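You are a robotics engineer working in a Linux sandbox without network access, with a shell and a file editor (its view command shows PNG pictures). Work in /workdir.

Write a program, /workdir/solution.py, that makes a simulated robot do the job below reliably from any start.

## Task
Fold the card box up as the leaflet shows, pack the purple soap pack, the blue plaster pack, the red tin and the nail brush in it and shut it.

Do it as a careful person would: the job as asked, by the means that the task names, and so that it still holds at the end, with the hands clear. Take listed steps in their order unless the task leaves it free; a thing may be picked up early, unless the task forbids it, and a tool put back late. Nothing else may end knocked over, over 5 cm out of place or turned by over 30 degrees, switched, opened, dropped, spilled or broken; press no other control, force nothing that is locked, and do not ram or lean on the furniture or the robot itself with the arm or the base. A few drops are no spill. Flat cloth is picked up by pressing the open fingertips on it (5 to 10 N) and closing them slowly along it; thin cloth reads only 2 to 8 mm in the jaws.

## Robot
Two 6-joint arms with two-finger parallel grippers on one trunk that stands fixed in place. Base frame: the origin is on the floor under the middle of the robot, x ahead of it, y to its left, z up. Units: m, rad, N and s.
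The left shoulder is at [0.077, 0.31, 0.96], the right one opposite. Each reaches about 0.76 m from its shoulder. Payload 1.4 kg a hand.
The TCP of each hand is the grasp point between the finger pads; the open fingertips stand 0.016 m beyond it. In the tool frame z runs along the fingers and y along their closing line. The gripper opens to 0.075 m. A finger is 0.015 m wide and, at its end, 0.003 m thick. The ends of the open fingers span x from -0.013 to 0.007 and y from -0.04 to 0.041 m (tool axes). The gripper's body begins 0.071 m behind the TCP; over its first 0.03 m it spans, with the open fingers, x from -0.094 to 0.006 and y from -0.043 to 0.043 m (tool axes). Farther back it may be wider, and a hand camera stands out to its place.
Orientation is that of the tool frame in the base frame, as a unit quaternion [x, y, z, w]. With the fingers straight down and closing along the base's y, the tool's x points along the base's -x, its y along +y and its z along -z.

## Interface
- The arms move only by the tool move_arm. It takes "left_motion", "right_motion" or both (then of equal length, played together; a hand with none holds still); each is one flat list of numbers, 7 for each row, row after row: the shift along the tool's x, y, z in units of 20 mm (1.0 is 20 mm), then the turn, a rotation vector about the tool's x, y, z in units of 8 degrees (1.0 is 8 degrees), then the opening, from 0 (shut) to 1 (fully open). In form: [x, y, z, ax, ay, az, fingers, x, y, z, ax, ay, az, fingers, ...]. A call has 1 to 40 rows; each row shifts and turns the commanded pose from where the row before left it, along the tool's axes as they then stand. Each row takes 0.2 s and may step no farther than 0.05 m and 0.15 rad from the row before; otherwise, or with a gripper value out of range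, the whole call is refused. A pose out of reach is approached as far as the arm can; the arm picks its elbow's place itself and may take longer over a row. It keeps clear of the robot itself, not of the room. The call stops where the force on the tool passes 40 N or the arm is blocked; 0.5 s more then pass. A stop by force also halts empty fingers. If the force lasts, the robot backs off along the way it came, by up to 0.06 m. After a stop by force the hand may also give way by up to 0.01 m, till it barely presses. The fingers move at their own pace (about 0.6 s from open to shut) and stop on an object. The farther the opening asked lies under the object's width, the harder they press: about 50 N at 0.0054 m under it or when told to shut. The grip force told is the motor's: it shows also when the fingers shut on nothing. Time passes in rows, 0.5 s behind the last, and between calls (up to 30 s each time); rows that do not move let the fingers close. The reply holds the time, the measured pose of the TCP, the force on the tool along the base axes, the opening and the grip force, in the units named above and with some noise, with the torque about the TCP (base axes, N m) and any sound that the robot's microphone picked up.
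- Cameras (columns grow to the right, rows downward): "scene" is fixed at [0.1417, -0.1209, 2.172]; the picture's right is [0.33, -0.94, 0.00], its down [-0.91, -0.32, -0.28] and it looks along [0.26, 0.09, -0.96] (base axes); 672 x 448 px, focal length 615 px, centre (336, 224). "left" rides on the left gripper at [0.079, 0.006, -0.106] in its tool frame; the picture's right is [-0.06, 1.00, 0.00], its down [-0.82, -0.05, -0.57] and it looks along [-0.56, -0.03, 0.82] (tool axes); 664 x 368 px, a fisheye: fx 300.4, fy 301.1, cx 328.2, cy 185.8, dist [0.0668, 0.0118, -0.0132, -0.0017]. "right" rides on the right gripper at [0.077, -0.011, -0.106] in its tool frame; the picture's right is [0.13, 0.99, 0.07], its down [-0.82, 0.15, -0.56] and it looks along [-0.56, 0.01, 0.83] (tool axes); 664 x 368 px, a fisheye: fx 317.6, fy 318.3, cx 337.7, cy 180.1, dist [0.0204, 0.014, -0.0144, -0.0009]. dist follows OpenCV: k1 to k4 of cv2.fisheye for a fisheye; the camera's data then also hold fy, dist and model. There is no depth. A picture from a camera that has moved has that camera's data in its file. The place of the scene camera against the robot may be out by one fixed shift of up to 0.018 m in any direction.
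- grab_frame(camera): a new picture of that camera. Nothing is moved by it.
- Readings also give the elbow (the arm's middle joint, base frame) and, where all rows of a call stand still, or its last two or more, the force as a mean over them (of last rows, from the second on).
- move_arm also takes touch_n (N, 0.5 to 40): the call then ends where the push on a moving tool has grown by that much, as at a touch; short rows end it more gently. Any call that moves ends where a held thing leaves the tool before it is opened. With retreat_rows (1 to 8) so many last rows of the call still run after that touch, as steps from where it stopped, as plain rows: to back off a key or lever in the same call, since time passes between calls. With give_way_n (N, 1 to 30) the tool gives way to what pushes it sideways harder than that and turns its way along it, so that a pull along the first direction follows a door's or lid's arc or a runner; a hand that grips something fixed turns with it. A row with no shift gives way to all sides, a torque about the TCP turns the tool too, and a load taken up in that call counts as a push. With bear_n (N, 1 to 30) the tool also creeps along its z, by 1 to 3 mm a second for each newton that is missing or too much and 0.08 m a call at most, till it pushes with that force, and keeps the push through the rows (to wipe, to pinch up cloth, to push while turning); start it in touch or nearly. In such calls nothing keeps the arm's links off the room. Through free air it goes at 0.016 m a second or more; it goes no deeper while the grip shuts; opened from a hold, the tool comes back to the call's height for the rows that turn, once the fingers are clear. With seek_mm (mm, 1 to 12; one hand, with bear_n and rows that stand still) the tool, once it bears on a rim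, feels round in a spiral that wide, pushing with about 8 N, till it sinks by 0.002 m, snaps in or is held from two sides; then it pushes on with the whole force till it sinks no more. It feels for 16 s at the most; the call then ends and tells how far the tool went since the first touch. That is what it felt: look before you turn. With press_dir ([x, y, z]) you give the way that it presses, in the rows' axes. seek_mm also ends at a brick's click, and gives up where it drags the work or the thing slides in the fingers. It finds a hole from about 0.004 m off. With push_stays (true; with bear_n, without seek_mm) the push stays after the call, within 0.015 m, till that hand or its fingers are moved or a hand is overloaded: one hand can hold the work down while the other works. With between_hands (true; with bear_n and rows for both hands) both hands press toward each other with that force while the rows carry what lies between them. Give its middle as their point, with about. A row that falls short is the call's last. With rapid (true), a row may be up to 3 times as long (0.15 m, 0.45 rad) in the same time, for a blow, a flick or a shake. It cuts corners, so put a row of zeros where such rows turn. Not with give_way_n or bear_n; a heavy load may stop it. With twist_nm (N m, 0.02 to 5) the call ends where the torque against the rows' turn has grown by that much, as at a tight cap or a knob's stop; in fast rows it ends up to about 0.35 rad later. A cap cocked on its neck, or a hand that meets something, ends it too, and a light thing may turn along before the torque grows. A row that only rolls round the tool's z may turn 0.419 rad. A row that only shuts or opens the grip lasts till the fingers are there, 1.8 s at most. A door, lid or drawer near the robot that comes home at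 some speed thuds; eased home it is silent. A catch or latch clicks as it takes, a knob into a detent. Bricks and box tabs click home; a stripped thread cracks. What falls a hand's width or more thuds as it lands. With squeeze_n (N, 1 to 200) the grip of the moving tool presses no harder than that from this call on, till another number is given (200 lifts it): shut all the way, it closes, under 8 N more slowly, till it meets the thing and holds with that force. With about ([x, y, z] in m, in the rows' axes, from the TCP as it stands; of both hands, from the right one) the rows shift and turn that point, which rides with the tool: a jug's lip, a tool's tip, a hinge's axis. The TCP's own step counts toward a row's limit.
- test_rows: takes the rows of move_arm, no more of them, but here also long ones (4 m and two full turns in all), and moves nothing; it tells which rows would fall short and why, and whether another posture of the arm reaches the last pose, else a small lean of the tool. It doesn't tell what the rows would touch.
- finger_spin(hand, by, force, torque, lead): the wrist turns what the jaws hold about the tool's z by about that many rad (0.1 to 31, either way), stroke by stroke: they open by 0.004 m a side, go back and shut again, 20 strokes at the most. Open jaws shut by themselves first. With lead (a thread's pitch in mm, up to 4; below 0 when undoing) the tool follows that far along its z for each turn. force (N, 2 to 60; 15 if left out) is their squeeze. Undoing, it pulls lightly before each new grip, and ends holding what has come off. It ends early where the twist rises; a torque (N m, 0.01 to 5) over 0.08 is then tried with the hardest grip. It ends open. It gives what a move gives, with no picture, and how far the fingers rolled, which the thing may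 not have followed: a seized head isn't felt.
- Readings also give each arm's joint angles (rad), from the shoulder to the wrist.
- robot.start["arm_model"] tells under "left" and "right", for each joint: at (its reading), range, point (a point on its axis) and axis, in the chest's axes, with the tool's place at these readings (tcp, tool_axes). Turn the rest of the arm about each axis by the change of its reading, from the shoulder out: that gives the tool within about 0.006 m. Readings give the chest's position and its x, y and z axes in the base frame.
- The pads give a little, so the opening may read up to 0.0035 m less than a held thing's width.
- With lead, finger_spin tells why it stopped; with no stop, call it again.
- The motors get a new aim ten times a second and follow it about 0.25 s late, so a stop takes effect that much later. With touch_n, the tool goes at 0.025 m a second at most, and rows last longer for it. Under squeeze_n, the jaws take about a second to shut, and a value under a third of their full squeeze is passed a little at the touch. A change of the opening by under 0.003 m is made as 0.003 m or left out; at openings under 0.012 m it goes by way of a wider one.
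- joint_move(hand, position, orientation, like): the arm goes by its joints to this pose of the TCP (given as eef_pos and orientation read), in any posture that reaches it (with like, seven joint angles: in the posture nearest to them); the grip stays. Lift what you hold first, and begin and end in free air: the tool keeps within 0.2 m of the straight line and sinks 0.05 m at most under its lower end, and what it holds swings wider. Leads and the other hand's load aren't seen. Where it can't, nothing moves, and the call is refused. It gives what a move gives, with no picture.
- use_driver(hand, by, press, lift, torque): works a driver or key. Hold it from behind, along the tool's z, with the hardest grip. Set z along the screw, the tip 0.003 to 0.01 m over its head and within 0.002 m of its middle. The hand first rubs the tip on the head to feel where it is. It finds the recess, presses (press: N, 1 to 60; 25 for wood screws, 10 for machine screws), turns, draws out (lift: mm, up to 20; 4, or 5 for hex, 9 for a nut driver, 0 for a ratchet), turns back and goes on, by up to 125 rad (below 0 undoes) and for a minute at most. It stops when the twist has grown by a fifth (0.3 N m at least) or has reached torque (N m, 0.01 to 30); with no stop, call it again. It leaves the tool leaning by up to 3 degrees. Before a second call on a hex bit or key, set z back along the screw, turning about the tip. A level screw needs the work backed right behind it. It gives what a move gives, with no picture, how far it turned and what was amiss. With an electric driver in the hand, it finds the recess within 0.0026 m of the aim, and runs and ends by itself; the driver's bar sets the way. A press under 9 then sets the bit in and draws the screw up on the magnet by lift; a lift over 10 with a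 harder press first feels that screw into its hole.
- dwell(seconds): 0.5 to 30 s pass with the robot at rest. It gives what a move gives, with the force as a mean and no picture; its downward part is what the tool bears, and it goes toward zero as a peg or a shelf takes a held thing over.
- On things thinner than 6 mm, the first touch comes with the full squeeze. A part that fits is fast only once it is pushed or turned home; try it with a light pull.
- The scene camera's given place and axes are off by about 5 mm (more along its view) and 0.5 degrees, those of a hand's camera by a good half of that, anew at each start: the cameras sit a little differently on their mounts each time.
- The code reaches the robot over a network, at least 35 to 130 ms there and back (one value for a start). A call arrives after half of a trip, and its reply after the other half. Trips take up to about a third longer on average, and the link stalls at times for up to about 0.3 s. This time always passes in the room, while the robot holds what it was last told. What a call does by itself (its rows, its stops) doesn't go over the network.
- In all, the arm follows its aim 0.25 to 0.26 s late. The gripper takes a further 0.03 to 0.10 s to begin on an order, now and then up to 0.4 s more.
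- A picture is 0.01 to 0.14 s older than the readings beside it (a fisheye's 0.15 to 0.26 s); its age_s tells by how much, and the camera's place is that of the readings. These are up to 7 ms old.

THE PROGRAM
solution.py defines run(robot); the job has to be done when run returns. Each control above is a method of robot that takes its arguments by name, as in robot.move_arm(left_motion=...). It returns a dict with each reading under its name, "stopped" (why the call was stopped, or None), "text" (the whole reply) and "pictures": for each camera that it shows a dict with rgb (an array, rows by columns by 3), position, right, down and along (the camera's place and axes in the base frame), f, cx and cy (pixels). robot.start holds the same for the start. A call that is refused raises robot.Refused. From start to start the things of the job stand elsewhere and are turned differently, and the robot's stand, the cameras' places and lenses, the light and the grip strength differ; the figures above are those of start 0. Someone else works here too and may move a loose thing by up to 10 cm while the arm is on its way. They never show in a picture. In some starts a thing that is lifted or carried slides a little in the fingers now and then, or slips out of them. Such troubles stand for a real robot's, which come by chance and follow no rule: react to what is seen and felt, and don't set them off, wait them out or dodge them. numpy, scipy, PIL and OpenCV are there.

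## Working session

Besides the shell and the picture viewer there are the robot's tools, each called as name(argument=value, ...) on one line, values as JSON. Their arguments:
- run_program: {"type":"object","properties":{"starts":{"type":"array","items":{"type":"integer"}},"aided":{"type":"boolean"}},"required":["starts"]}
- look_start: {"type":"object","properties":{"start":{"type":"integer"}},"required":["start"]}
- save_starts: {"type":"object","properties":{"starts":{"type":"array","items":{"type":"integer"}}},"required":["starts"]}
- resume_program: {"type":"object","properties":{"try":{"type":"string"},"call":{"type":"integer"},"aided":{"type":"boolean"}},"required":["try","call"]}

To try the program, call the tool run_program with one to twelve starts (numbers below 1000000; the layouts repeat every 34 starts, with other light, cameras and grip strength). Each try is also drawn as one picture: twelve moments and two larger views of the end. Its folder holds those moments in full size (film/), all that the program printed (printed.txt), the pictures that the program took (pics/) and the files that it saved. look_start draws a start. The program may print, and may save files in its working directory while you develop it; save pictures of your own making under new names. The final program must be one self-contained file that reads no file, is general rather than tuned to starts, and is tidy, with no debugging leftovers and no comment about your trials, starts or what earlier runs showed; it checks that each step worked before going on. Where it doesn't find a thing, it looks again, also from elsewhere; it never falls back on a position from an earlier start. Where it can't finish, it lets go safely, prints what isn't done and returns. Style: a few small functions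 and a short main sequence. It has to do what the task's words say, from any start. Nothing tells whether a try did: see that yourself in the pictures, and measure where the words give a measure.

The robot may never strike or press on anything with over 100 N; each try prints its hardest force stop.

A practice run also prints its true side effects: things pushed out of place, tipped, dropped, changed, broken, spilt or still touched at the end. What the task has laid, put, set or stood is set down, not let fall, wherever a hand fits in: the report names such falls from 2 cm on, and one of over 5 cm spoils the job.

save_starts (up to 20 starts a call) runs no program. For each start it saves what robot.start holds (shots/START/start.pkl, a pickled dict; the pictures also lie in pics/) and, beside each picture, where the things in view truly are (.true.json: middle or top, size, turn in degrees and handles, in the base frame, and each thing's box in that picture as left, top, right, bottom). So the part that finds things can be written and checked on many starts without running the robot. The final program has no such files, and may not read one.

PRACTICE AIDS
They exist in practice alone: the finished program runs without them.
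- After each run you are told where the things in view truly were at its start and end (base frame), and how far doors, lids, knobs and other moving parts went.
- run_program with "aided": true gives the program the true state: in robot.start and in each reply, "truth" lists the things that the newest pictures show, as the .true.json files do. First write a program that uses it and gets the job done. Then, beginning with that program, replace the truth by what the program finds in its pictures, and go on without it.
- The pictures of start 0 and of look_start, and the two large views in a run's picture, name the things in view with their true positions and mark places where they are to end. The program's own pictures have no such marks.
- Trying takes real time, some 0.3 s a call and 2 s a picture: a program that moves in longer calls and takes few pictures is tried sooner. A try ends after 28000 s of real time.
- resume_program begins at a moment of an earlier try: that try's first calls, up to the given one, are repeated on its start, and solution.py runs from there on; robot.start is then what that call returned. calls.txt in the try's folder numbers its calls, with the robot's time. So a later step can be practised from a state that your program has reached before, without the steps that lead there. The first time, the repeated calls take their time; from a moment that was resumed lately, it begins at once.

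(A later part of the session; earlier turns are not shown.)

```bash
cd /workdir/dev; ./py fin2.py 120; grep -n "is not in the hand" -B28 -A14 src/75_pack.py
```

```text
35-            flight = shift(z=(tops[:, 2:] * near).max(0) + 26) @ line
36-            way = np.array([shift(z=TALL + 5) @ picks[k], picks[k], *flight, drop, shift(z=65) @ drop, picks[k] @ shift(z=-95)])
37-            if bench.rate(arm, way[None], [{}], place)[0] > room:
38-                return Plan(AMPLE, arm, inverse(holds[k]), way, None)
39-    return None
40-
41-
42-def set_down(bench, item, goals, askew=(0,)):
43-    """Pick an item up, after a close look at it, and set it down at one of these goals in the blank's frame."""
44-    for looked in (False, True):
45-        plan = plan_carry(bench, item, goals, bench.place, askew) or plan_carry(bench, item, goals, bench.place, askew, 0)
46-        if not plan:
47-            raise Trouble(f"no hand can carry the {item.name}")
48-        arm = plan.arm
49-        bench.park(arm.other)
50-        bench.travel(arm, bench.place @ plan.way[-1], item.wide)
51-        if not looked:
52-            bench.look(arm)
53-            if not item.measure(bench.views[:1], bench.bare):
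54-                item.place = None
55-                raise Trouble(f"the {item.name} isn't where it was")
56-    hover, pick, *flight, drop, away, _ = bench.place @ plan.way
57-    arm.move(step(hover, item.wide), pace=15)
58-    arm.move(step(pick, item.wide), pace=10)
59-    arm.grip(0, GENTLE)
60-    item.place = None
61-    for path, pace, slack in (([step(tip, 0) for tip in flight], 20, 12), ([step(drop, 0, -Z)], 8, item.size[1] - 8)):
62-        if abs(arm.width - item.size[1]) > slack:
63:            raise Trouble(f"the {item.name} is not in the hand")
64-        arm.move(*path, pace=pace)
65-    item.place = drop @ plan.option
66-    arm.grip(arm.width + 9)
67-    arm.move(step(away, arm.jaw), pace=14)
68-
69-
70-def free_places(bench, item, places):
71-    """Where this item could lie, well away from the blank in these places; the easiest come first."""
72-    spots = carry(bench.table.edge, ground((250, 0, 0), (250, 560), 20)).reshape(-1, 3)
73-    gaps = np.min([card_distance(spots, bench.frames(place=place)) for place in (*places, bench.home())], axis=0)
74-    far = remoteness(spots)
75-    room = [gaps - APART + 10, bench.table.margin(spots), bench.table.distance(spots) - 40, spots[:, 0] - PLATE[0] - 40, REMOTE + 25 - far]
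76-    free = np.min(room + [other.distance(spots) - 20 for other in bench.items if other is not item], axis=0) > 55
77-    order = np.argsort(length(spots - item.place[:3, 3]) / 5 - np.minimum(gaps, 180) + far * (far > HANDY) + 15 * bench.whims(len(spots)))
```

View /workdir/v/m.png

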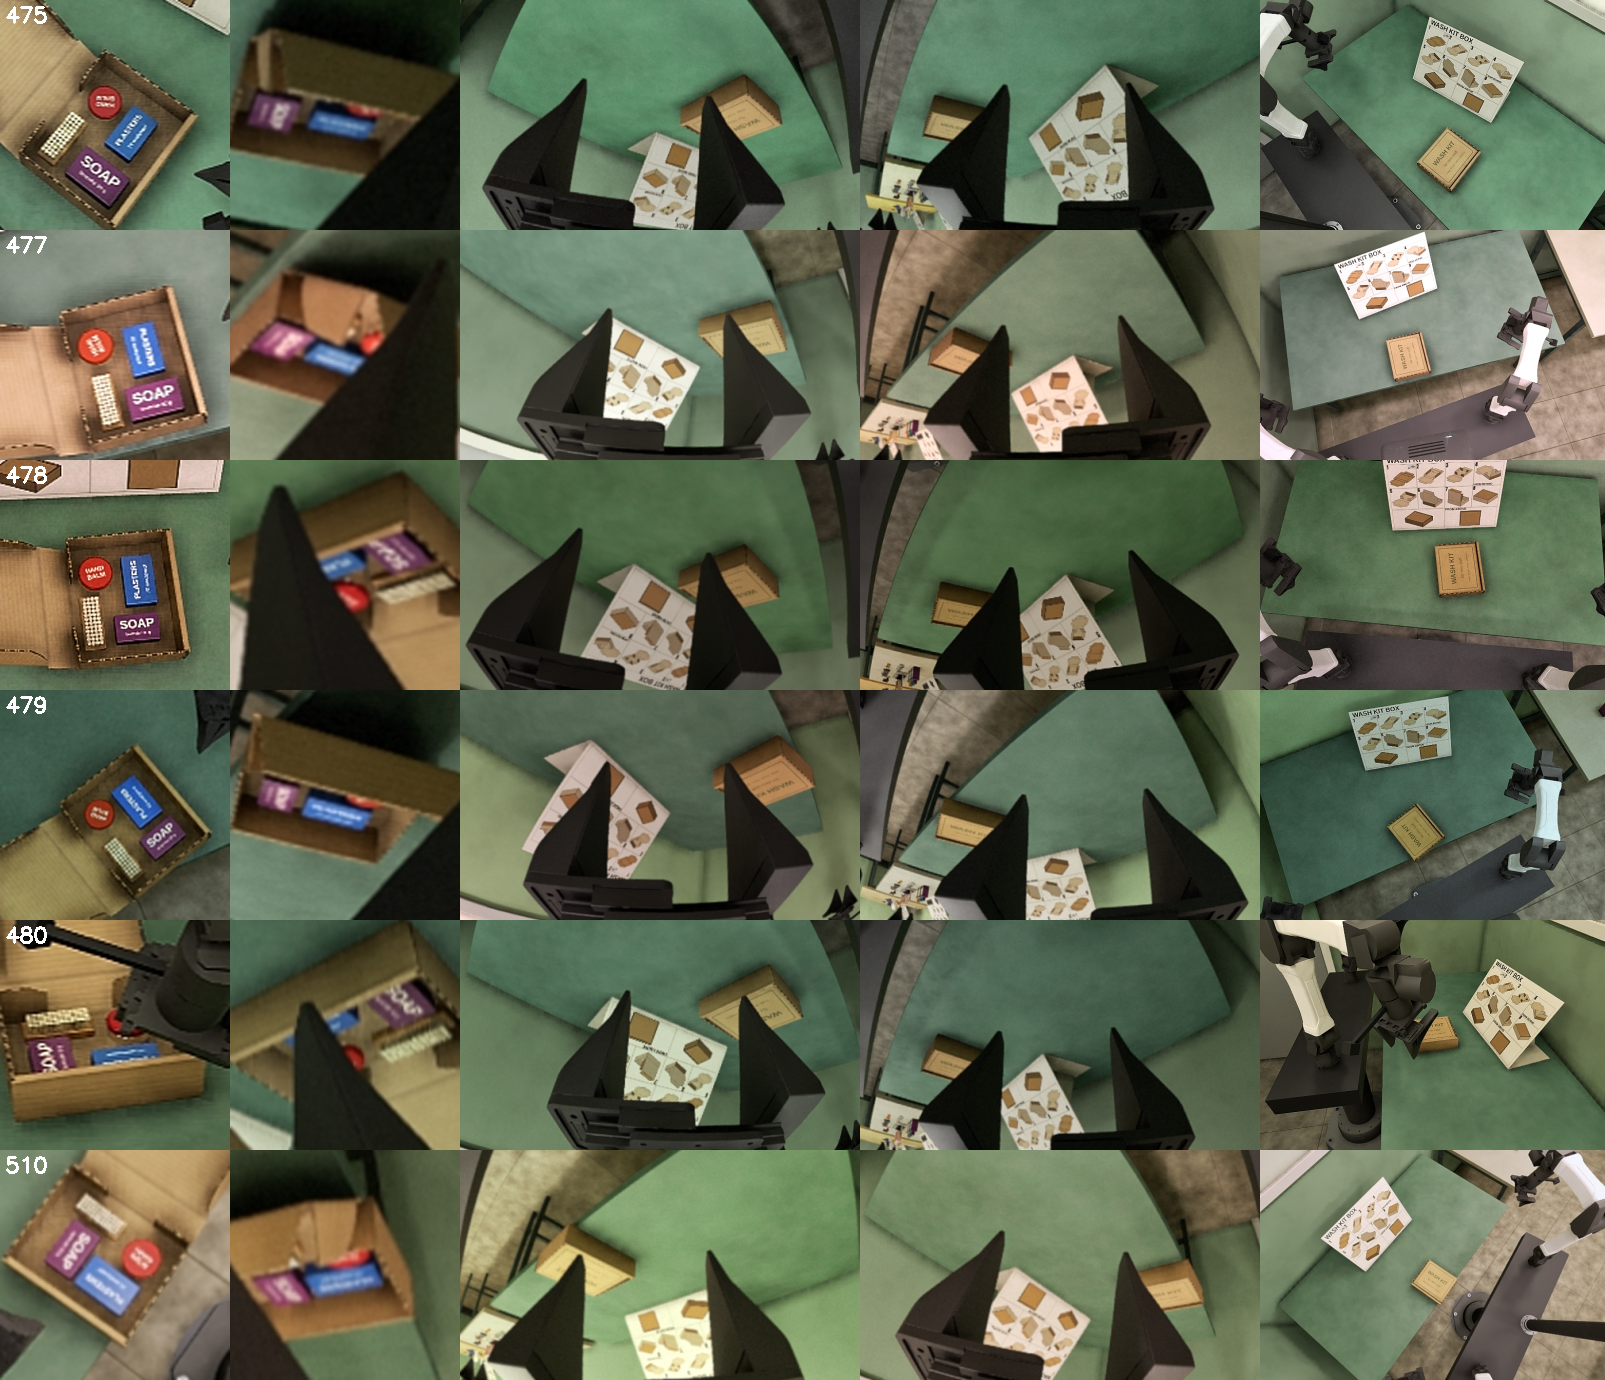

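run_program(starts=[481,482,483,519,520,521,522,523,524,525])

```text
start 481: the program ran to its end; ended at 2031 s after 888 calls; force stops 0; side effects: none; picture: runs/121_start481/film.png
truly, at the start (base frame, m): card box middle [0.464, 0.107, 0.75], turned 160.0 degrees; purple soap pack middle [0.395, -0.317, 0.76], turned -148.0 degrees; card box inside top [0.463, 0.106, 0.751], turned 160.0 degrees; blue plaster pack middle [0.342, 0.362, 0.759], turned -127.0 degrees; red tin middle [0.346, 0.526, 0.759], turned 152.0 degrees; nail brush middle [0.583, -0.413, 0.759], turned -1.0 degrees; card box right lid wing middle [0.287, -0.055, 0.75], turned to 0.0 degrees (shut 90.0, open 0.0); card box right side middle [0.349, 0.149, 0.75], turned to 0.0 degrees (shut 90.0, open 0.0); card box right back ear middle [0.313, 0.048, 0.75], turned to 0.0 degrees (shut 90.0, open 0.0); card box lid middle [0.393, -0.09, 0.75], turned to 0.0 degrees (shut 90.0, open 0.0); card box right front ear middle [0.385, 0.25, 0.75], turned to -0.0 degrees (shut 90.0, open 0.0); card box lid flap middle [0.36, -0.181, 0.75], turned to 0.0 degrees (shut 90.0, open 0.0); card box back wall middle [0.427, 0.006, 0.75], turned to -0.0 degrees (shut 90.0, open 0.0); card box front wall middle [0.5, 0.208, 0.75], turned to -0.0 degrees (shut 90.0, open 0.0); card box wall top middle [0.51, 0.235, 0.75], turned to -0.0 degrees (shut 90.0, open 0.0); card box left lid wing middle [0.497, -0.13, 0.75], turned to 0.0 degrees (shut 90.0, open 0.0)
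truly, at the end (base frame, m): card box inside top [0.422, 0.058, 0.751], turned 170.0 degrees; card box wall top middle [0.437, 0.137, 0.801], turned to 82.2 degrees (shut 90.0, open 0.0); card box front wall middle [0.437, 0.14, 0.776], turned to 89.5 degrees (shut 90.0, open 0.0); card box inner wall middle [0.436, 0.133, 0.777], turned to 97.0 degrees (shut 90.0, open 0.0); card box right side middle [0.328, 0.077, 0.776], turned to 91.5 degrees (shut 90.0, open 0.0)
truly, parts that move: card box right lid wing turns from 90 (shut) to 0 (open) degrees: 0 at the start, 0 to 170.4 on the way, 102.2 at the end; card box right side turns from 90 (shut) to 0 (open) degrees: 0 at the start, 0 to 148.5 on the way, 91.5 at the end; card box right back ear turns from 90 (shut) to 0 (open) degrees: 0 at the start, -35.4 to 154.8 on the way, 90.4 at the end; card box lid turns from 90 (shut) to 0 (open) degrees: 0 at the start, -1.5 to 94.7 on the way, 94.7 at the end; card box right front ear turns from 90 (shut) to 0 (open) degrees: -0 at the start, -35.4 to 141.1 on the way, 89.6 at the end; card box lid flap turns from 90 (shut) to 0 (open) degrees: 0 at the start, 0 to 108 on the way, 85 at the end; card box back wall turns from 90 (shut) to 0 (open) degrees: -0 at the start, -1.7 to 90.5 on the way, 87.7 at the end; card box front wall turns from 90 (shut) to 0 (open) degrees: -0 at the start, -0 to 89.9 on the way, 89.5 at the end
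the nail brush isn't in sight, but was felt to go into the box

start 482: the program ran to its end; ended at 2400 s after 1034 calls; force stops 0; side effects: none; picture: runs/121_start482/film.png
truly, at the start (base frame, m): card box middle [0.492, -0.163, 0.746], turned -1.0 degrees; purple soap pack middle [0.463, -0.412, 0.756], turned 9.0 degrees; card box inside top [0.492, -0.161, 0.748], turned -1.0 degrees; blue plaster pack middle [0.456, 0.275, 0.755], turned -30.0 degrees; red tin middle [0.627, 0.299, 0.755], turned -129.0 degrees; nail brush middle [0.592, -0.463, 0.756], turned 90.0 degrees; card box left front ear middle [0.369, -0.269, 0.746], turned to -0.0 degrees (shut 90.0, open 0.0); card box inner wall middle [0.49, -0.328, 0.746], turned to -0.0 degrees (shut 90.0, open 0.0); card box lid flap middle [0.495, 0.144, 0.746], turned to 0.0 degrees (shut 90.0, open 0.0); card box wall top middle [0.491, -0.299, 0.746], turned to -0.0 degrees (shut 90.0, open 0.0); card box front wall middle [0.491, -0.27, 0.746], turned to -0.0 degrees (shut 90.0, open 0.0); card box left lid wing middle [0.382, 0.05, 0.746], turned to 0.0 degrees (shut 90.0, open 0.0); card box left side middle [0.37, -0.162, 0.746], turned to 0.0 degrees (shut 90.0, open 0.0)
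truly, at the end (base frame, m): card box wall top middle [0.432, -0.152, 0.798], turned to 79.4 degrees (shut 90.0, open 0.0); card box front wall middle [0.432, -0.155, 0.772], turned to 89.6 degrees (shut 90.0, open 0.0); card box inner wall middle [0.432, -0.148, 0.774], turned to 99.7 degrees (shut 90.0, open 0.0)
truly, parts that move: card box left front ear turns from 90 (shut) to 0 (open) degrees: -0 at the start, -27.9 to 144.5 on the way, 89.6 at the end; card box inner wall turns from 90 (shut) to 0 (open) degrees: -0 at the start, -0 to 110.9 on the way, 99.7 at the end; card box lid flap turns from 90 (shut) to 0 (open) degrees: 0 at the start, 0 to 102.9 on the way, 85 at the end; card box wall top turns from 90 (shut) to 0 (open) degrees: -0 at the start, -0 to 102.7 on the way, 79.4 at the end; card box front wall turns from 90 (shut) to 0 (open) degrees: -0 at the start, -0 to 90.7 on the way, 89.6 at the end; card box left lid wing turns from 90 (shut) to 0 (open) degrees: 0 at the start, 0 to 172 on the way, 103.1 at the end; card box left side turns from 90 (shut) to 0 (open) degrees: 0 at the start, 0 to 146.7 on the way, 90.9 at the end; card box lid turns from 90 (shut) to 0 (open) degrees: 0 at the start, -0.9 to 94.7 on the way, 94.7 at the end
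pack the tin: the tin is not in the hand
pack the nail brush: the nail brush is not in the hand
pack the nail brush: the nail brush is not in the hand
pack the nail brush: the nail brush is not in the hand
pack the nail brush: the nail brush is not in the hand

start 483: the program ran to its end; ended at 1980 s after 835 calls; force stops 0; side effects: none; picture: runs/121_start483/film.png
truly, at the start (base frame, m): card box middle [0.488, -0.238, 0.747], turned 12.0 degrees; purple soap pack middle [0.506, 0.19, 0.756], turned 163.0 degrees; card box inside top [0.487, -0.237, 0.748], turned 12.0 degrees; blue plaster pack middle [0.428, -0.565, 0.756], turned 23.0 degrees; red tin middle [0.623, 0.239, 0.755], turned -121.0 degrees; nail brush middle [0.425, -0.491, 0.757], turned 32.0 degrees; card box left side middle [0.368, -0.264, 0.747], turned to 0.0 degrees (shut 90.0, open 0.0); card box left back ear middle [0.346, -0.159, 0.747], turned to 0.0 degrees (shut 90.0, open 0.0); card box left front ear middle [0.39, -0.369, 0.747], turned to -0.0 degrees (shut 90.0, open 0.0); card box left lid wing middle [0.335, -0.053, 0.747], turned to 0.0 degrees (shut 90.0, open 0.0); card box back wall middle [0.466, -0.133, 0.747], turned to -0.0 degrees (shut 90.0, open 0.0); card box front wall middle [0.51, -0.343, 0.747], turned to -0.0 degrees (shut 90.0, open 0.0); card box wall top middle [0.516, -0.372, 0.747], turned to -0.0 degrees (shut 90.0, open 0.0); card box inner wall middle [0.521, -0.399, 0.747], turned to -0.0 degrees (shut 90.0, open 0.0); card box lid middle [0.445, -0.034, 0.747], turned to 0.0 degrees (shut 90.0, open 0.0); card box right side middle [0.607, -0.213, 0.747], turned to 0.0 degrees (shut 90.0, open 0.0)
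truly, at the end (base frame, m): card box inside top [0.453, -0.064, 0.748], turned -7.0 degrees; card box wall top middle [0.444, -0.144, 0.799], turned to 80.4 degrees (shut 90.0, open 0.0); card box front wall middle [0.443, -0.147, 0.773], turned to 89.5 degrees (shut 90.0, open 0.0); card box inner wall middle [0.444, -0.14, 0.774], turned to 98.7 degrees (shut 90.0, open 0.0); card box lid flap middle [0.445, -0.135, 0.77], turned to 85.1 degrees (shut 90.0, open 0.0)
truly, parts that move: card box left side turns from 90 (shut) to 0 (open) degrees: 0 at the start, 0 to 146.7 on the way, 91.4 at the end; card box left back ear turns from 90 (shut) to 0 (open) degrees: 0 at the start, -27.9 to 155.2 on the way, 90.7 at the end; card box left front ear turns from 90 (shut) to 0 (open) degrees: -0 at the start, -27.9 to 144 on the way, 89.6 at the end; card box left lid wing turns from 90 (shut) to 0 (open) degrees: 0 at the start, 0 to 155.6 on the way, 93.2 at the end; card box back wall turns from 90 (shut) to 0 (open) degrees: -0 at the start, -1.6 to 90.5 on the way, 87.8 at the end; card box front wall turns from 90 (shut) to 0 (open) degrees: -0 at the start, -0 to 90 on the way, 89.5 at the end; card box wall top turns from 90 (shut) to 0 (open) degrees: -0 at the start, -0 to 100.6 on the way, 80.4 at the end; card box inner wall turns from 90 (shut) to 0 (open) degrees: -0 at the start, -0 to 110.1 on the way, 98.7 at the end
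lock the front wall: no hand gets there

start 519: the program ran to its end; ended at 2029 s after 878 calls; force stops 0; side effects: none; picture: runs/121_start519/film.png
truly, at the start (base frame, m): card box middle [0.498, -0.147, 0.737], turned -24.0 degrees; purple soap pack middle [0.451, 0.245, 0.747], turned -142.0 degrees; card box inside top [0.499, -0.146, 0.738], turned -24.0 degrees; blue plaster pack middle [0.421, -0.562, 0.745], turned -130.0 degrees; red tin middle [0.514, -0.422, 0.745], turned -118.0 degrees; nail brush middle [0.385, 0.098, 0.747], turned 122.0 degrees; card box left front ear middle [0.343, -0.197, 0.737], turned to -0.0 degrees (shut 90.0, open 0.0); card box inner wall middle [0.432, -0.298, 0.737], turned to -0.0 degrees (shut 90.0, open 0.0); card box wall top middle [0.444, -0.272, 0.737], turned to -0.0 degrees (shut 90.0, open 0.0); card box front wall middle [0.455, -0.246, 0.737], turned to -0.0 degrees (shut 90.0, open 0.0); card box left side middle [0.386, -0.099, 0.737], turned to 0.0 degrees (shut 90.0, open 0.0); card box right front ear middle [0.567, -0.295, 0.737], turned to -0.0 degrees (shut 90.0, open 0.0); card box left back ear middle [0.429, -0.001, 0.737], turned to 0.0 degrees (shut 90.0, open 0.0); card box back wall middle [0.541, -0.049, 0.737], turned to -0.0 degrees (shut 90.0, open 0.0); card box right side middle [0.61, -0.196, 0.737], turned to 0.0 degrees (shut 90.0, open 0.0); card box left lid wing middle [0.48, 0.092, 0.737], turned to 0.0 degrees (shut 90.0, open 0.0)
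truly, at the end (base frame, m): card box inside top [0.438, -0.089, 0.738], turned 0.0 degrees; card box wall top middle [0.439, -0.169, 0.788], turned to 80.9 degrees (shut 90.0, open 0.0); card box front wall middle [0.439, -0.172, 0.762], turned to 89.5 degrees (shut 90.0, open 0.0); card box inner wall middle [0.439, -0.165, 0.764], turned to 98.2 degrees (shut 90.0, open 0.0); card box lid flap middle [0.439, -0.16, 0.76], turned to 85.0 degrees (shut 90.0, open 0.0)
truly, parts that move: card box left front ear turns from 90 (shut) to 0 (open) degrees: -0 at the start, -27.9 to 144.5 on the way, 89.6 at the end; card box inner wall turns from 90 (shut) to 0 (open) degrees: -0 at the start, -0 to 107.4 on the way, 98.2 at the end; card box wall top turns from 90 (shut) to 0 (open) degrees: -0 at the start, -0 to 99.3 on the way, 80.9 at the end; card box front wall turns from 90 (shut) to 0 (open) degrees: -0 at the start, -0 to 89.9 on the way, 89.5 at the end; card box left side turns from 90 (shut) to 0 (open) degrees: 0 at the start, 0 to 146.8 on the way, 91.2 at the end; card box right front ear turns from 90 (shut) to 0 (open) degrees: -0 at the start, -5.6 to 146.8 on the way, 89.6 at the end; card box left back ear turns from 90 (shut) to 0 (open) degrees: 0 at the start, -27.9 to 149.2 on the way, 90 at the end; card box back wall turns from 90 (shut) to 0 (open) degrees: -0 at the start, -1.7 to 90.5 on the way, 87.7 at the end
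pack the soap pack: the soap pack is not in the hand

start 520: the program ran to its end; ended at 2076 s after 880 calls; force stops 0; side effects: none; picture: runs/121_start520/film.png
truly, at the start (base frame, m): card box middle [0.409, -0.084, 0.747], turned -14.0 degrees; purple soap pack middle [0.583, -0.408, 0.758], turned -152.0 degrees; card box inside top [0.409, -0.082, 0.749], turned -14.0 degrees; blue plaster pack middle [0.674, 0.03, 0.755], turned -112.0 degrees; red tin middle [0.41, -0.442, 0.755], turned 3.0 degrees; nail brush middle [0.627, 0.281, 0.758], turned -150.0 degrees; card box left front ear middle [0.265, -0.159, 0.747], turned to -0.0 degrees (shut 90.0, open 0.0); card box front wall middle [0.384, -0.188, 0.747], turned to -0.0 degrees (shut 90.0, open 0.0); card box wall top middle [0.377, -0.216, 0.747], turned to -0.0 degrees (shut 90.0, open 0.0); card box inner wall middle [0.37, -0.243, 0.747], turned to -0.0 degrees (shut 90.0, open 0.0); card box left side middle [0.29, -0.055, 0.747], turned to 0.0 degrees (shut 90.0, open 0.0); card box left back ear middle [0.316, 0.049, 0.747], turned to 0.0 degrees (shut 90.0, open 0.0); card box right front ear middle [0.502, -0.217, 0.747], turned to -0.0 degrees (shut 90.0, open 0.0); card box left lid wing middle [0.351, 0.149, 0.747], turned to 0.0 degrees (shut 90.0, open 0.0); card box back wall middle [0.434, 0.021, 0.747], turned to -0.0 degrees (shut 90.0, open 0.0); card box lid flap middle [0.481, 0.215, 0.747], turned to 0.0 degrees (shut 90.0, open 0.0)
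truly, at the end (base frame, m): card box middle [0.438, -0.056, 0.747], turned 0.0 degrees; card box inside top [0.438, -0.054, 0.749], turned 0.0 degrees; card box wall top middle [0.439, -0.134, 0.799], turned to 81.7 degrees (shut 90.0, open 0.0); card box front wall middle [0.439, -0.138, 0.773], turned to 89.5 degrees (shut 90.0, open 0.0)
truly, parts that move: card box left front ear turns from 90 (shut) to 0 (open) degrees: -0 at the start, -71 to 142.8 on the way, 89.6 at the end; card box front wall turns from 90 (shut) to 0 (open) degrees: -0 at the start, -0 to 89.9 on the way, 89.5 at the end; card box wall top turns from 90 (shut) to 0 (open) degrees: -0 at the start, -0.4 to 89.5 on the way, 81.7 at the end; card box inner wall turns from 90 (shut) to 0 (open) degrees: -0 at the start, -0.1 to 109 on the way, 97.4 at the end; card box left side turns from 90 (shut) to 0 (open) degrees: 0 at the start, 0 to 160.1 on the way, 91.2 at the end; card box left back ear turns from 90 (shut) to 0 (open) degrees: 0 at the start, -71.3 to 150.9 on the way, 89.5 at the end; card box right front ear turns from 90 (shut) to 0 (open) degrees: -0 at the start, -6.7 to 141.7 on the way, 89.6 at the end; card box left lid wing turns from 90 (shut) to 0 (open) degrees: 0 at the start, 0 to 161.2 on the way, 96.6 at the end

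start 521: the program ran to its end; ended at 1990 s after 829 calls; force stops 0; side effects: none; picture: runs/121_start521/film.png
truly, at the start (base frame, m): card box middle [0.37, 0.104, 0.732], turned 23.0 degrees; purple soap pack middle [0.334, 0.459, 0.742], turned -32.0 degrees; card box inside top [0.37, 0.105, 0.733], turned 23.0 degrees; blue plaster pack middle [0.562, 0.432, 0.741], turned 147.0 degrees; red tin middle [0.352, -0.256, 0.74], turned -56.0 degrees; nail brush middle [0.506, -0.257, 0.742], turned -120.0 degrees; card box left front ear middle [0.301, -0.043, 0.732], turned to -0.0 degrees (shut 90.0, open 0.0); card box left side middle [0.258, 0.055, 0.732], turned to 0.0 degrees (shut 90.0, open 0.0); card box back wall middle [0.328, 0.202, 0.732], turned to -0.0 degrees (shut 90.0, open 0.0); card box lid middle [0.288, 0.296, 0.732], turned to -0.0 degrees (shut 90.0, open 0.0); card box front wall middle [0.413, 0.005, 0.732], turned to -0.0 degrees (shut 90.0, open 0.0); card box wall top middle [0.424, -0.022, 0.732], turned to -0.0 degrees (shut 90.0, open 0.0); card box right back ear middle [0.44, 0.25, 0.732], turned to 0.0 degrees (shut 90.0, open 0.0); card box inner wall middle [0.435, -0.048, 0.732], turned to -0.0 degrees (shut 90.0, open 0.0); card box left back ear middle [0.216, 0.153, 0.732], turned to 0.0 degrees (shut 90.0, open 0.0); card box right lid wing middle [0.389, 0.343, 0.732], turned to 0.0 degrees (shut 90.0, open 0.0)
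truly, at the end (base frame, m): card box inside top [0.415, -0.058, 0.733], turned 8.0 degrees; card box wall top middle [0.427, -0.137, 0.784], turned to 80.6 degrees (shut 90.0, open 0.0); card box front wall middle [0.428, -0.14, 0.758], turned to 89.5 degrees (shut 90.0, open 0.0); card box inner wall middle [0.427, -0.133, 0.759], turned to 98.5 degrees (shut 90.0, open 0.0); card box lid flap middle [0.426, -0.129, 0.755], turned to 85.1 degrees (shut 90.0, open 0.0)
truly, parts that move: card box left front ear turns from 90 (shut) to 0 (open) degrees: -0 at the start, -17 to 143.3 on the way, 89.6 at the end; card box left side turns from 90 (shut) to 0 (open) degrees: 0 at the start, 0 to 142.2 on the way, 91.1 at the end; card box back wall turns from 90 (shut) to 0 (open) degrees: -0 at the start, -1.6 to 90.5 on the way, 87.7 at the end; card box lid turns from 90 (shut) to 0 (open) degrees: -0 at the start, -1.3 to 94.7 on the way, 94.7 at the end; card box front wall turns from 90 (shut) to 0 (open) degrees: -0 at the start, -0 to 89.9 on the way, 89.5 at the end; card box wall top turns from 90 (shut) to 0 (open) degrees: -0 at the start, -0 to 101.4 on the way, 80.6 at the end; card box right back ear turns from 90 (shut) to 0 (open) degrees: 0 at the start, -6.8 to 152 on the way, 90.1 at the end; card box inner wall turns from 90 (shut) to 0 (open) degrees: -0 at the start, -0 to 108.8 on the way, 98.5 at the end

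start 522: the program ran to its end; ended at 2004 s after 838 calls; force stops 0; side effects: none; picture: runs/121_start522/film.png
truly, at the start (base frame, m): card box middle [0.482, -0.022, 0.751], turned -22.0 degrees; purple soap pack middle [0.351, 0.288, 0.76], turned 83.0 degrees; card box inside top [0.483, -0.02, 0.752], turned -22.0 degrees; blue plaster pack middle [0.608, 0.457, 0.76], turned -112.0 degrees; red tin middle [0.572, -0.389, 0.759], turned -2.0 degrees; nail brush middle [0.669, -0.258, 0.76], turned 11.0 degrees; card box left back ear middle [0.409, 0.123, 0.751], turned to 0.0 degrees (shut 90.0, open 0.0); card box left side middle [0.369, 0.024, 0.751], turned to 0.0 degrees (shut 90.0, open 0.0); card box left lid wing middle [0.458, 0.217, 0.751], turned to 0.0 degrees (shut 90.0, open 0.0); card box left front ear middle [0.329, -0.076, 0.751], turned to -0.0 degrees (shut 90.0, open 0.0); card box back wall middle [0.523, 0.077, 0.751], turned to -0.0 degrees (shut 90.0, open 0.0); card box lid middle [0.561, 0.172, 0.751], turned to 0.0 degrees (shut 90.0, open 0.0); card box front wall middle [0.442, -0.122, 0.751], turned to -0.0 degrees (shut 90.0, open 0.0); card box wall top middle [0.431, -0.148, 0.751], turned to -0.0 degrees (shut 90.0, open 0.0); card box inner wall middle [0.421, -0.175, 0.751], turned to -0.0 degrees (shut 90.0, open 0.0); card box lid flap middle [0.597, 0.262, 0.751], turned to 0.0 degrees (shut 90.0, open 0.0)
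truly, at the end (base frame, m): card box inside top [0.39, -0.05, 0.752], turned -4.0 degrees; card box wall top middle [0.384, -0.13, 0.803], turned to 80.6 degrees (shut 90.0, open 0.0); card box front wall middle [0.384, -0.134, 0.777], turned to 89.5 degrees (shut 90.0, open 0.0); card box inner wall middle [0.384, -0.126, 0.778], turned to 98.5 degrees (shut 90.0, open 0.0)
truly, parts that move: card box left back ear turns from 90 (shut) to 0 (open) degrees: 0 at the start, -27.3 to 150.5 on the way, 90.1 at the end; card box left side turns from 90 (shut) to 0 (open) degrees: 0 at the start, 0 to 146 on the way, 91.3 at the end; card box left lid wing turns from 90 (shut) to 0 (open) degrees: 0 at the start, 0 to 172 on the way, 103.2 at the end; card box left front ear turns from 90 (shut) to 0 (open) degrees: -0 at the start, -27.4 to 147.3 on the way, 89.6 at the end; card box back wall turns from 90 (shut) to 0 (open) degrees: -0 at the start, -1.7 to 90.5 on the way, 87.7 at the end; card box lid turns from 90 (shut) to 0 (open) degrees: 0 at the start, -0.9 to 94.7 on the way, 94.7 at the end; card box front wall turns from 90 (shut) to 0 (open) degrees: -0 at the start, -0 to 89.9 on the way, 89.5 at the end; card box wall top turns from 90 (shut) to 0 (open) degrees: -0 at the start, -0 to 97.2 on the way, 80.6 at the end

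start 523: the program ran to its end; ended at 1919 s after 810 calls; force stops 0; side effects: none; picture: runs/121_start523/film.png
truly, at the start (base frame, m): card box middle [0.382, -0.113, 0.734], turned -4.0 degrees; purple soap pack middle [0.36, -0.499, 0.743], turned -75.0 degrees; card box inside top [0.382, -0.112, 0.735], turned -4.0 degrees; blue plaster pack middle [0.543, 0.311, 0.743], turned -66.0 degrees; red tin middle [0.579, 0.179, 0.743], turned -102.0 degrees; nail brush middle [0.559, -0.494, 0.744], turned -13.0 degrees; card box lid flap middle [0.404, 0.193, 0.734], turned to 0.0 degrees (shut 90.0, open 0.0); card box inner wall middle [0.371, -0.278, 0.734], turned to -0.0 degrees (shut 90.0, open 0.0); card box left front ear middle [0.253, -0.212, 0.734], turned to -0.0 degrees (shut 90.0, open 0.0); card box wall top middle [0.373, -0.249, 0.734], turned to -0.0 degrees (shut 90.0, open 0.0); card box left lid wing middle [0.286, 0.107, 0.734], turned to 0.0 degrees (shut 90.0, open 0.0); card box lid middle [0.397, 0.095, 0.734], turned to 0.0 degrees (shut 90.0, open 0.0); card box front wall middle [0.375, -0.22, 0.734], turned to -0.0 degrees (shut 90.0, open 0.0); card box right lid wing middle [0.509, 0.091, 0.734], turned to 0.0 degrees (shut 90.0, open 0.0)
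truly, at the end (base frame, m): card box wall top middle [0.443, -0.172, 0.786], turned to 82.0 degrees (shut 90.0, open 0.0); card box front wall middle [0.443, -0.175, 0.76], turned to 89.5 degrees (shut 90.0, open 0.0); card box inner wall middle [0.443, -0.168, 0.761], turned to 97.1 degrees (shut 90.0, open 0.0)
truly, parts that move: card box lid flap turns from 90 (shut) to 0 (open) degrees: 0 at the start, 0 to 104.5 on the way, 85.1 at the end; card box inner wall turns from 90 (shut) to 0 (open) degrees: -0 at the start, -0 to 108.2 on the way, 97.1 at the end; card box left front ear turns from 90 (shut) to 0 (open) degrees: -0 at the start, -28.8 to 148.3 on the way, 89.6 at the end; card box wall top turns from 90 (shut) to 0 (open) degrees: -0 at the start, -0 to 91 on the way, 82 at the end; card box left lid wing turns from 90 (shut) to 0 (open) degrees: 0 at the start, 0 to 172 on the way, 103.2 at the end; card box lid turns from 90 (shut) to 0 (open) degrees: 0 at the start, -1.8 to 94.7 on the way, 94.7 at the end; card box front wall turns from 90 (shut) to 0 (open) degrees: -0 at the start, -0 to 89.9 on the way, 89.5 at the end; card box right lid wing turns from 90 (shut) to 0 (open) degrees: 0 at the start, 0 to 172 on the way, 103.4 at the end

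start 524: the program ran to its end; ended at 1878 s after 800 calls; force stops 0; side effects: none; picture: runs/121_start524/film.png
truly, at the start (base frame, m): card box middle [0.348, -0.016, 0.737], turned -3.0 degrees; purple soap pack middle [0.505, 0.333, 0.748], turned -51.0 degrees; card box inside top [0.349, -0.015, 0.739], turned -3.0 degrees; blue plaster pack middle [0.387, -0.366, 0.746], turned -117.0 degrees; red tin middle [0.283, 0.428, 0.745], turned -69.0 degrees; nail brush middle [0.584, -0.419, 0.748], turned 43.0 degrees; card box wall top middle [0.342, -0.152, 0.737], turned to -0.0 degrees (shut 90.0, open 0.0); card box inner wall middle [0.34, -0.181, 0.737], turned to -0.0 degrees (shut 90.0, open 0.0); card box front wall middle [0.343, -0.123, 0.737], turned to -0.0 degrees (shut 90.0, open 0.0); card box back wall middle [0.354, 0.091, 0.737], turned to -0.0 degrees (shut 90.0, open 0.0); card box lid middle [0.359, 0.193, 0.737], turned to 0.0 degrees (shut 90.0, open 0.0); card box left back ear middle [0.232, 0.096, 0.737], turned to 0.0 degrees (shut 90.0, open 0.0); card box left lid wing middle [0.247, 0.202, 0.737], turned to 0.0 degrees (shut 90.0, open 0.0); card box right front ear middle [0.465, -0.13, 0.737], turned to -0.0 degrees (shut 90.0, open 0.0); card box left front ear middle [0.221, -0.118, 0.737], turned to -0.0 degrees (shut 90.0, open 0.0); card box left side middle [0.226, -0.01, 0.737], turned to 0.0 degrees (shut 90.0, open 0.0)
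truly, at the end (base frame, m): card box inside top [0.435, -0.088, 0.739], turned 4.0 degrees; card box wall top middle [0.44, -0.169, 0.789], turned to 79.7 degrees (shut 90.0, open 0.0); card box front wall middle [0.441, -0.172, 0.763], turned to 89.5 degrees (shut 90.0, open 0.0); card box inner wall middle [0.44, -0.165, 0.765], turned to 99.3 degrees (shut 90.0, open 0.0)
truly, parts that move: card box wall top turns from 90 (shut) to 0 (open) degrees: -0 at the start, -0 to 95.3 on the way, 79.7 at the end; card box inner wall turns from 90 (shut) to 0 (open) degrees: -0 at the start, -0 to 109.1 on the way, 99.3 at the end; card box front wall turns from 90 (shut) to 0 (open) degrees: -0 at the start, -0 to 89.9 on the way, 89.5 at the end; card box back wall turns from 90 (shut) to 0 (open) degrees: -0 at the start, -1.7 to 90.5 on the way, 87.7 at the end; card box lid turns from 90 (shut) to 0 (open) degrees: 0 at the start, -1.9 to 94.7 on the way, 94.7 at the end; card box left back ear turns from 90 (shut) to 0 (open) degrees: 0 at the start, -27.9 to 152 on the way, 90.1 at the end; card box left lid wing turns from 90 (shut) to 0 (open) degrees: 0 at the start, 0 to 150 on the way, 89.8 at the end; card box right front ear turns from 90 (shut) to 0 (open) degrees: -0 at the start, -6.6 to 135.2 on the way, 89.6 at the end
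fold ('side', 1): the soap pack is not in the hand

start 525: the program ran to its end; ended at 2103 s after 903 calls; force stops 0; side effects: none; picture: runs/121_start525/film.png
truly, at the start (base frame, m): card box middle [0.482, 0.024, 0.75], turned -161.0 degrees; purple soap pack middle [0.363, 0.341, 0.76], turned 131.0 degrees; card box inside top [0.482, 0.022, 0.752], turned -161.0 degrees; blue plaster pack middle [0.527, 0.372, 0.759], turned -44.0 degrees; red tin middle [0.345, -0.339, 0.758], turned -50.0 degrees; nail brush middle [0.691, -0.351, 0.761], turned -134.0 degrees; card box right front ear middle [0.331, 0.085, 0.75], turned to -0.0 degrees (shut 90.0, open 0.0); card box right back ear middle [0.402, -0.117, 0.75], turned to 0.0 degrees (shut 90.0, open 0.0); card box inner wall middle [0.427, 0.179, 0.75], turned to -0.0 degrees (shut 90.0, open 0.0); card box wall top middle [0.437, 0.152, 0.75], turned to -0.0 degrees (shut 90.0, open 0.0); card box right side middle [0.366, -0.017, 0.75], turned to 0.0 degrees (shut 90.0, open 0.0); card box front wall middle [0.446, 0.125, 0.75], turned to -0.0 degrees (shut 90.0, open 0.0); card box right lid wing middle [0.446, -0.214, 0.75], turned to 0.0 degrees (shut 90.0, open 0.0); card box back wall middle [0.517, -0.078, 0.75], turned to -0.0 degrees (shut 90.0, open 0.0); card box lid middle [0.551, -0.174, 0.75], turned to 0.0 degrees (shut 90.0, open 0.0); card box left front ear middle [0.561, 0.165, 0.75], turned to -0.0 degrees (shut 90.0, open 0.0)
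truly, at the end (base frame, m): card box inside top [0.425, 0.043, 0.752], turned 169.0 degrees; card box wall top middle [0.44, 0.122, 0.802], turned to 80.7 degrees (shut 90.0, open 0.0); card box front wall middle [0.441, 0.125, 0.776], turned to 89.5 degrees (shut 90.0, open 0.0); card box inner wall middle [0.439, 0.118, 0.777], turned to 98.4 degrees (shut 90.0, open 0.0)
truly, parts that move: card box right front ear turns from 90 (shut) to 0 (open) degrees: -0 at the start, -27.8 to 147.7 on the way, 89.6 at the end; card box right back ear turns from 90 (shut) to 0 (open) degrees: 0 at the start, -27.8 to 153.6 on the way, 90.2 at the end; card box inner wall turns from 90 (shut) to 0 (open) degrees: -0 at the start, -0 to 109.1 on the way, 98.4 at the end; card box wall top turns from 90 (shut) to 0 (open) degrees: -0 at the start, -0 to 92 on the way, 80.7 at the end; card box right side turns from 90 (shut) to 0 (open) degrees: 0 at the start, 0 to 148 on the way, 91.4 at the end; card box front wall turns from 90 (shut) to 0 (open) degrees: -0 at the start, -0 to 89.9 on the way, 89.5 at the end; card box right lid wing turns from 90 (shut) to 0 (open) degrees: 0 at the start, 0 to 172 on the way, 102.8 at the end; card box back wall turns from 90 (shut) to 0 (open) degrees: -0 at the start, -1.7 to 90.5 on the way, 87.7 at the end
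fold ('side', -1): the fingers lost the card's edge
```

```bash
cd /workdir/dev; ./py fin2.py '121_start[45][81]'; cp ../v/m.png ../v/m1.png; ./py fin2.py 121_start52; sed -n 1,34p src/75_pack.py; sed -n 78,200p src/75_pack.py
```

```text
# ---------------------------------------------------------------- packing

SLOTS = {"nail brush": (-33, 50, 0), "tin": (50, 42, 0), "plaster pack": (32, -27, 0), "soap pack": (-44, -18, 90)}  # x, y and turn in the box
GENTLE = 8  # N of squeeze
HANDY = 490  # how far from a shoulder a thing can be taken from straight above
REMOTE = 620  # and how far with the hand leaning back a little
APART = 45  # mm that a thing has to lie off the blank


def remoteness(points):
    """How far these points are from the nearer shoulder."""
    return np.min([length((points - shoulder(side))[..., :2]) for side in SIDE], axis=0)


def plan_carry(bench, item, goals, place, askew, room=3):
    """A plan, for the blank at this place, to bring an item to the first of these goals that can be reached with this room; or None.
    The jaws may come askew by some angles, since they turn the item as they shut."""
    others = [other for other in bench.items if other is not item]
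    tops = np.concatenate([card_points(bench.frames())] + [carry(inverse(place), other.top()) for other in others])
    turns = [(yaw, 0) for yaw in range(0, 360, 20)] if item.name == "tin" else list(product((0, 180), askew))
    yaw, off, lean, sway = np.array([(*how, lean, sway) for how, lean, sway in product(turns, (-45, *range(-50, 51, 10), 45), (-8, 0, 8))]).T
    holds = shift(z=7 + 30 * abs(sin(sway))) @ turn(X, sway) @ shift(z=6) @ turn(-Y, lean) @ shift(z=-6) @ DOWN
    picks = inverse(place) @ item.place @ turn(Z, yaw + off) @ holds
    fingers = carry(place @ picks, np.outer((0.5, -0.5), item.wide * Y))
    cramped = np.maximum(12 - np.min([other.distance(fingers) for other in others], axis=(0, 2)), 0)
    score = np.array([bench.rate(arm, picks[:, None], [{}], place) for arm in bench.arms])
    order = np.argsort(abs(lean) / 10 + abs(sway) / 3 + abs(off) / 3 + 2 * cramped + bench.whims(len(lean)) - score, axis=None)
    for a, k in zip(*np.unravel_index(order[score.flat[order] > room], score.shape)):
        arm, drops = bench.arms[a], goals @ holds[k]
        for drop in drops[bench.rate(arm, drops[:, None], [{}], place) > 2 * room][:8]:
            line = between(picks[k], drop, 9)
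            near = length(tops[:, None, :2] - line[:, :2, 3]) < 50 + length((line[1] - line[0])[:2, 3])
    return (shift(*spots[order[free[order]]][::2].T)[:, None] @ turn(Z, range(0, 360, 30))).reshape(-1, 4, 4)


def rake(bench, item):
    """Lay the shut fingers over the far edge of an item that lies too far off to be gripped, and draw it nearer."""
    middle = item.place[:3, 3]
    arm = min(bench.arms, key=lambda arm: length(middle - shoulder(arm.side)))
    out = unit((middle - shoulder(arm.side)) * (1, 1, 0))
    edge = next(k for k in range(99) if item.distance(middle + k * out) > 1)
    draw = next((k for k in range(30, 100) if bench.table.margin(middle - k * out) < 80), 100)

    def tips(beyond, lean, roll):
        first, last = (arm.stance(middle + (edge + beyond - k * draw) * out + 12 * Z, lean - 10 * k, 0, roll) for k in (0, 1))
        return [shift(z=25) @ first, first, last, shift(*10 * out + 50 * Z) @ last, shift(z=40) @ first @ shift(z=-50)]

    plan = bench.choose(product((20, 5, -10), range(30, 66, 5), (-110, -90, 90, 110)), lambda *option: inverse(bench.place) @ tips(*option), [{}],
                        lambda beyond, lean, roll: lean / 5 - beyond, [arm], False)
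    bench.begin(plan, 0)
    hover, first, last, away, _ = tips(*plan.option)
    loose = [other for other in bench.items if not other.packed and length(other.place[:3, 3] - middle) < 200]
    item.place = None
    arm.move(step(hover, 0), step(first, 0, -Z), step(last, 0, -Z - out), step(away, 0), pace=8)
    bench.end(plan)
    find_items(bench, loose)


def set_aside(bench, item, places):
    """Put an item where it is easy to take, well away from the blank in these places."""
    goals, askew = free_places(bench, item, places), range(-36, 37, 12)
    for _ in range(3):
        if remoteness(item.place[:3, 3]) < HANDY or plan_carry(bench, item, inverse(bench.place) @ goals, bench.place, askew):
            break
        rake(bench, item)
    set_down(bench, item, inverse(bench.place) @ goals, askew)


def clear_table(bench, places):
    """Set aside what lies too near to the blank in these places, or so far off that the box would bar the way to it; if there is room."""
    for item in bench.items:
        gap = min(card_distance(item.top(), bench.frames(place=place)).min() for place in places)
        if not item.packed and (gap < APART or remoteness(item.place[:3, 3]) > REMOTE) and len(free_places(bench, item, places)):
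            set_aside(bench, item, places)


def slots(item):
    x, y, yaw = SLOTS[item.name]
    return shift(x, y, HALF) @ turn(Z, yaw + np.arange(0, 360, 30 if item.name == "tin" else 180))


def lies_handy(bench, item):
    """Whether an item lies near, and so that the jaws can take it squarely."""
    return remoteness(item.place[:3, 3]) < HANDY and plan_carry(bench, item, inverse(bench.place) @ item.place[None], bench.place, (0,))


def pack(bench, item):
    """Put an item into the box. What lies awkwardly is laid handier first, and the box is slid to where all of it can be put in;
    after setbacks, to where this item can."""
    loose = [item] if bench.setbacks > 1 else [other for other in bench.items if not other.packed]

    def suits(place):
        return AMPLE * all(plan_carry(bench, other, slots(other), place, (0,)) for other in loose)

    stand_level(bench)
    for other in loose:
        if not plan_carry(bench, other, slots(other), bench.place, (0,)) and (bench.setbacks > 2 or not lies_handy(bench, other)):
            set_aside(bench, other, [bench.place])
    if not suits(bench.place):
        slide(bench, bench.better_place(suits))
    set_down(bench, item, slots(item))
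    check_packed(bench, item)


def check_packed(bench, item):
    """See that an item lies in the box. If it shows neither there nor on the table, it lies hidden where the hand let go of it."""
    views, released = [bench.snap(arm) for arm in bench.arms], item.place
    bench.park()
    if not item.seek_in_box(views + bench.snap_all(), stacked(bench.place, bench.angles)):
        try:
            find_items(bench, [item])
        except Trouble as trouble:
            print(f"{trouble}, but was felt to go into the box")
            item.place, item.packed = released, True
```

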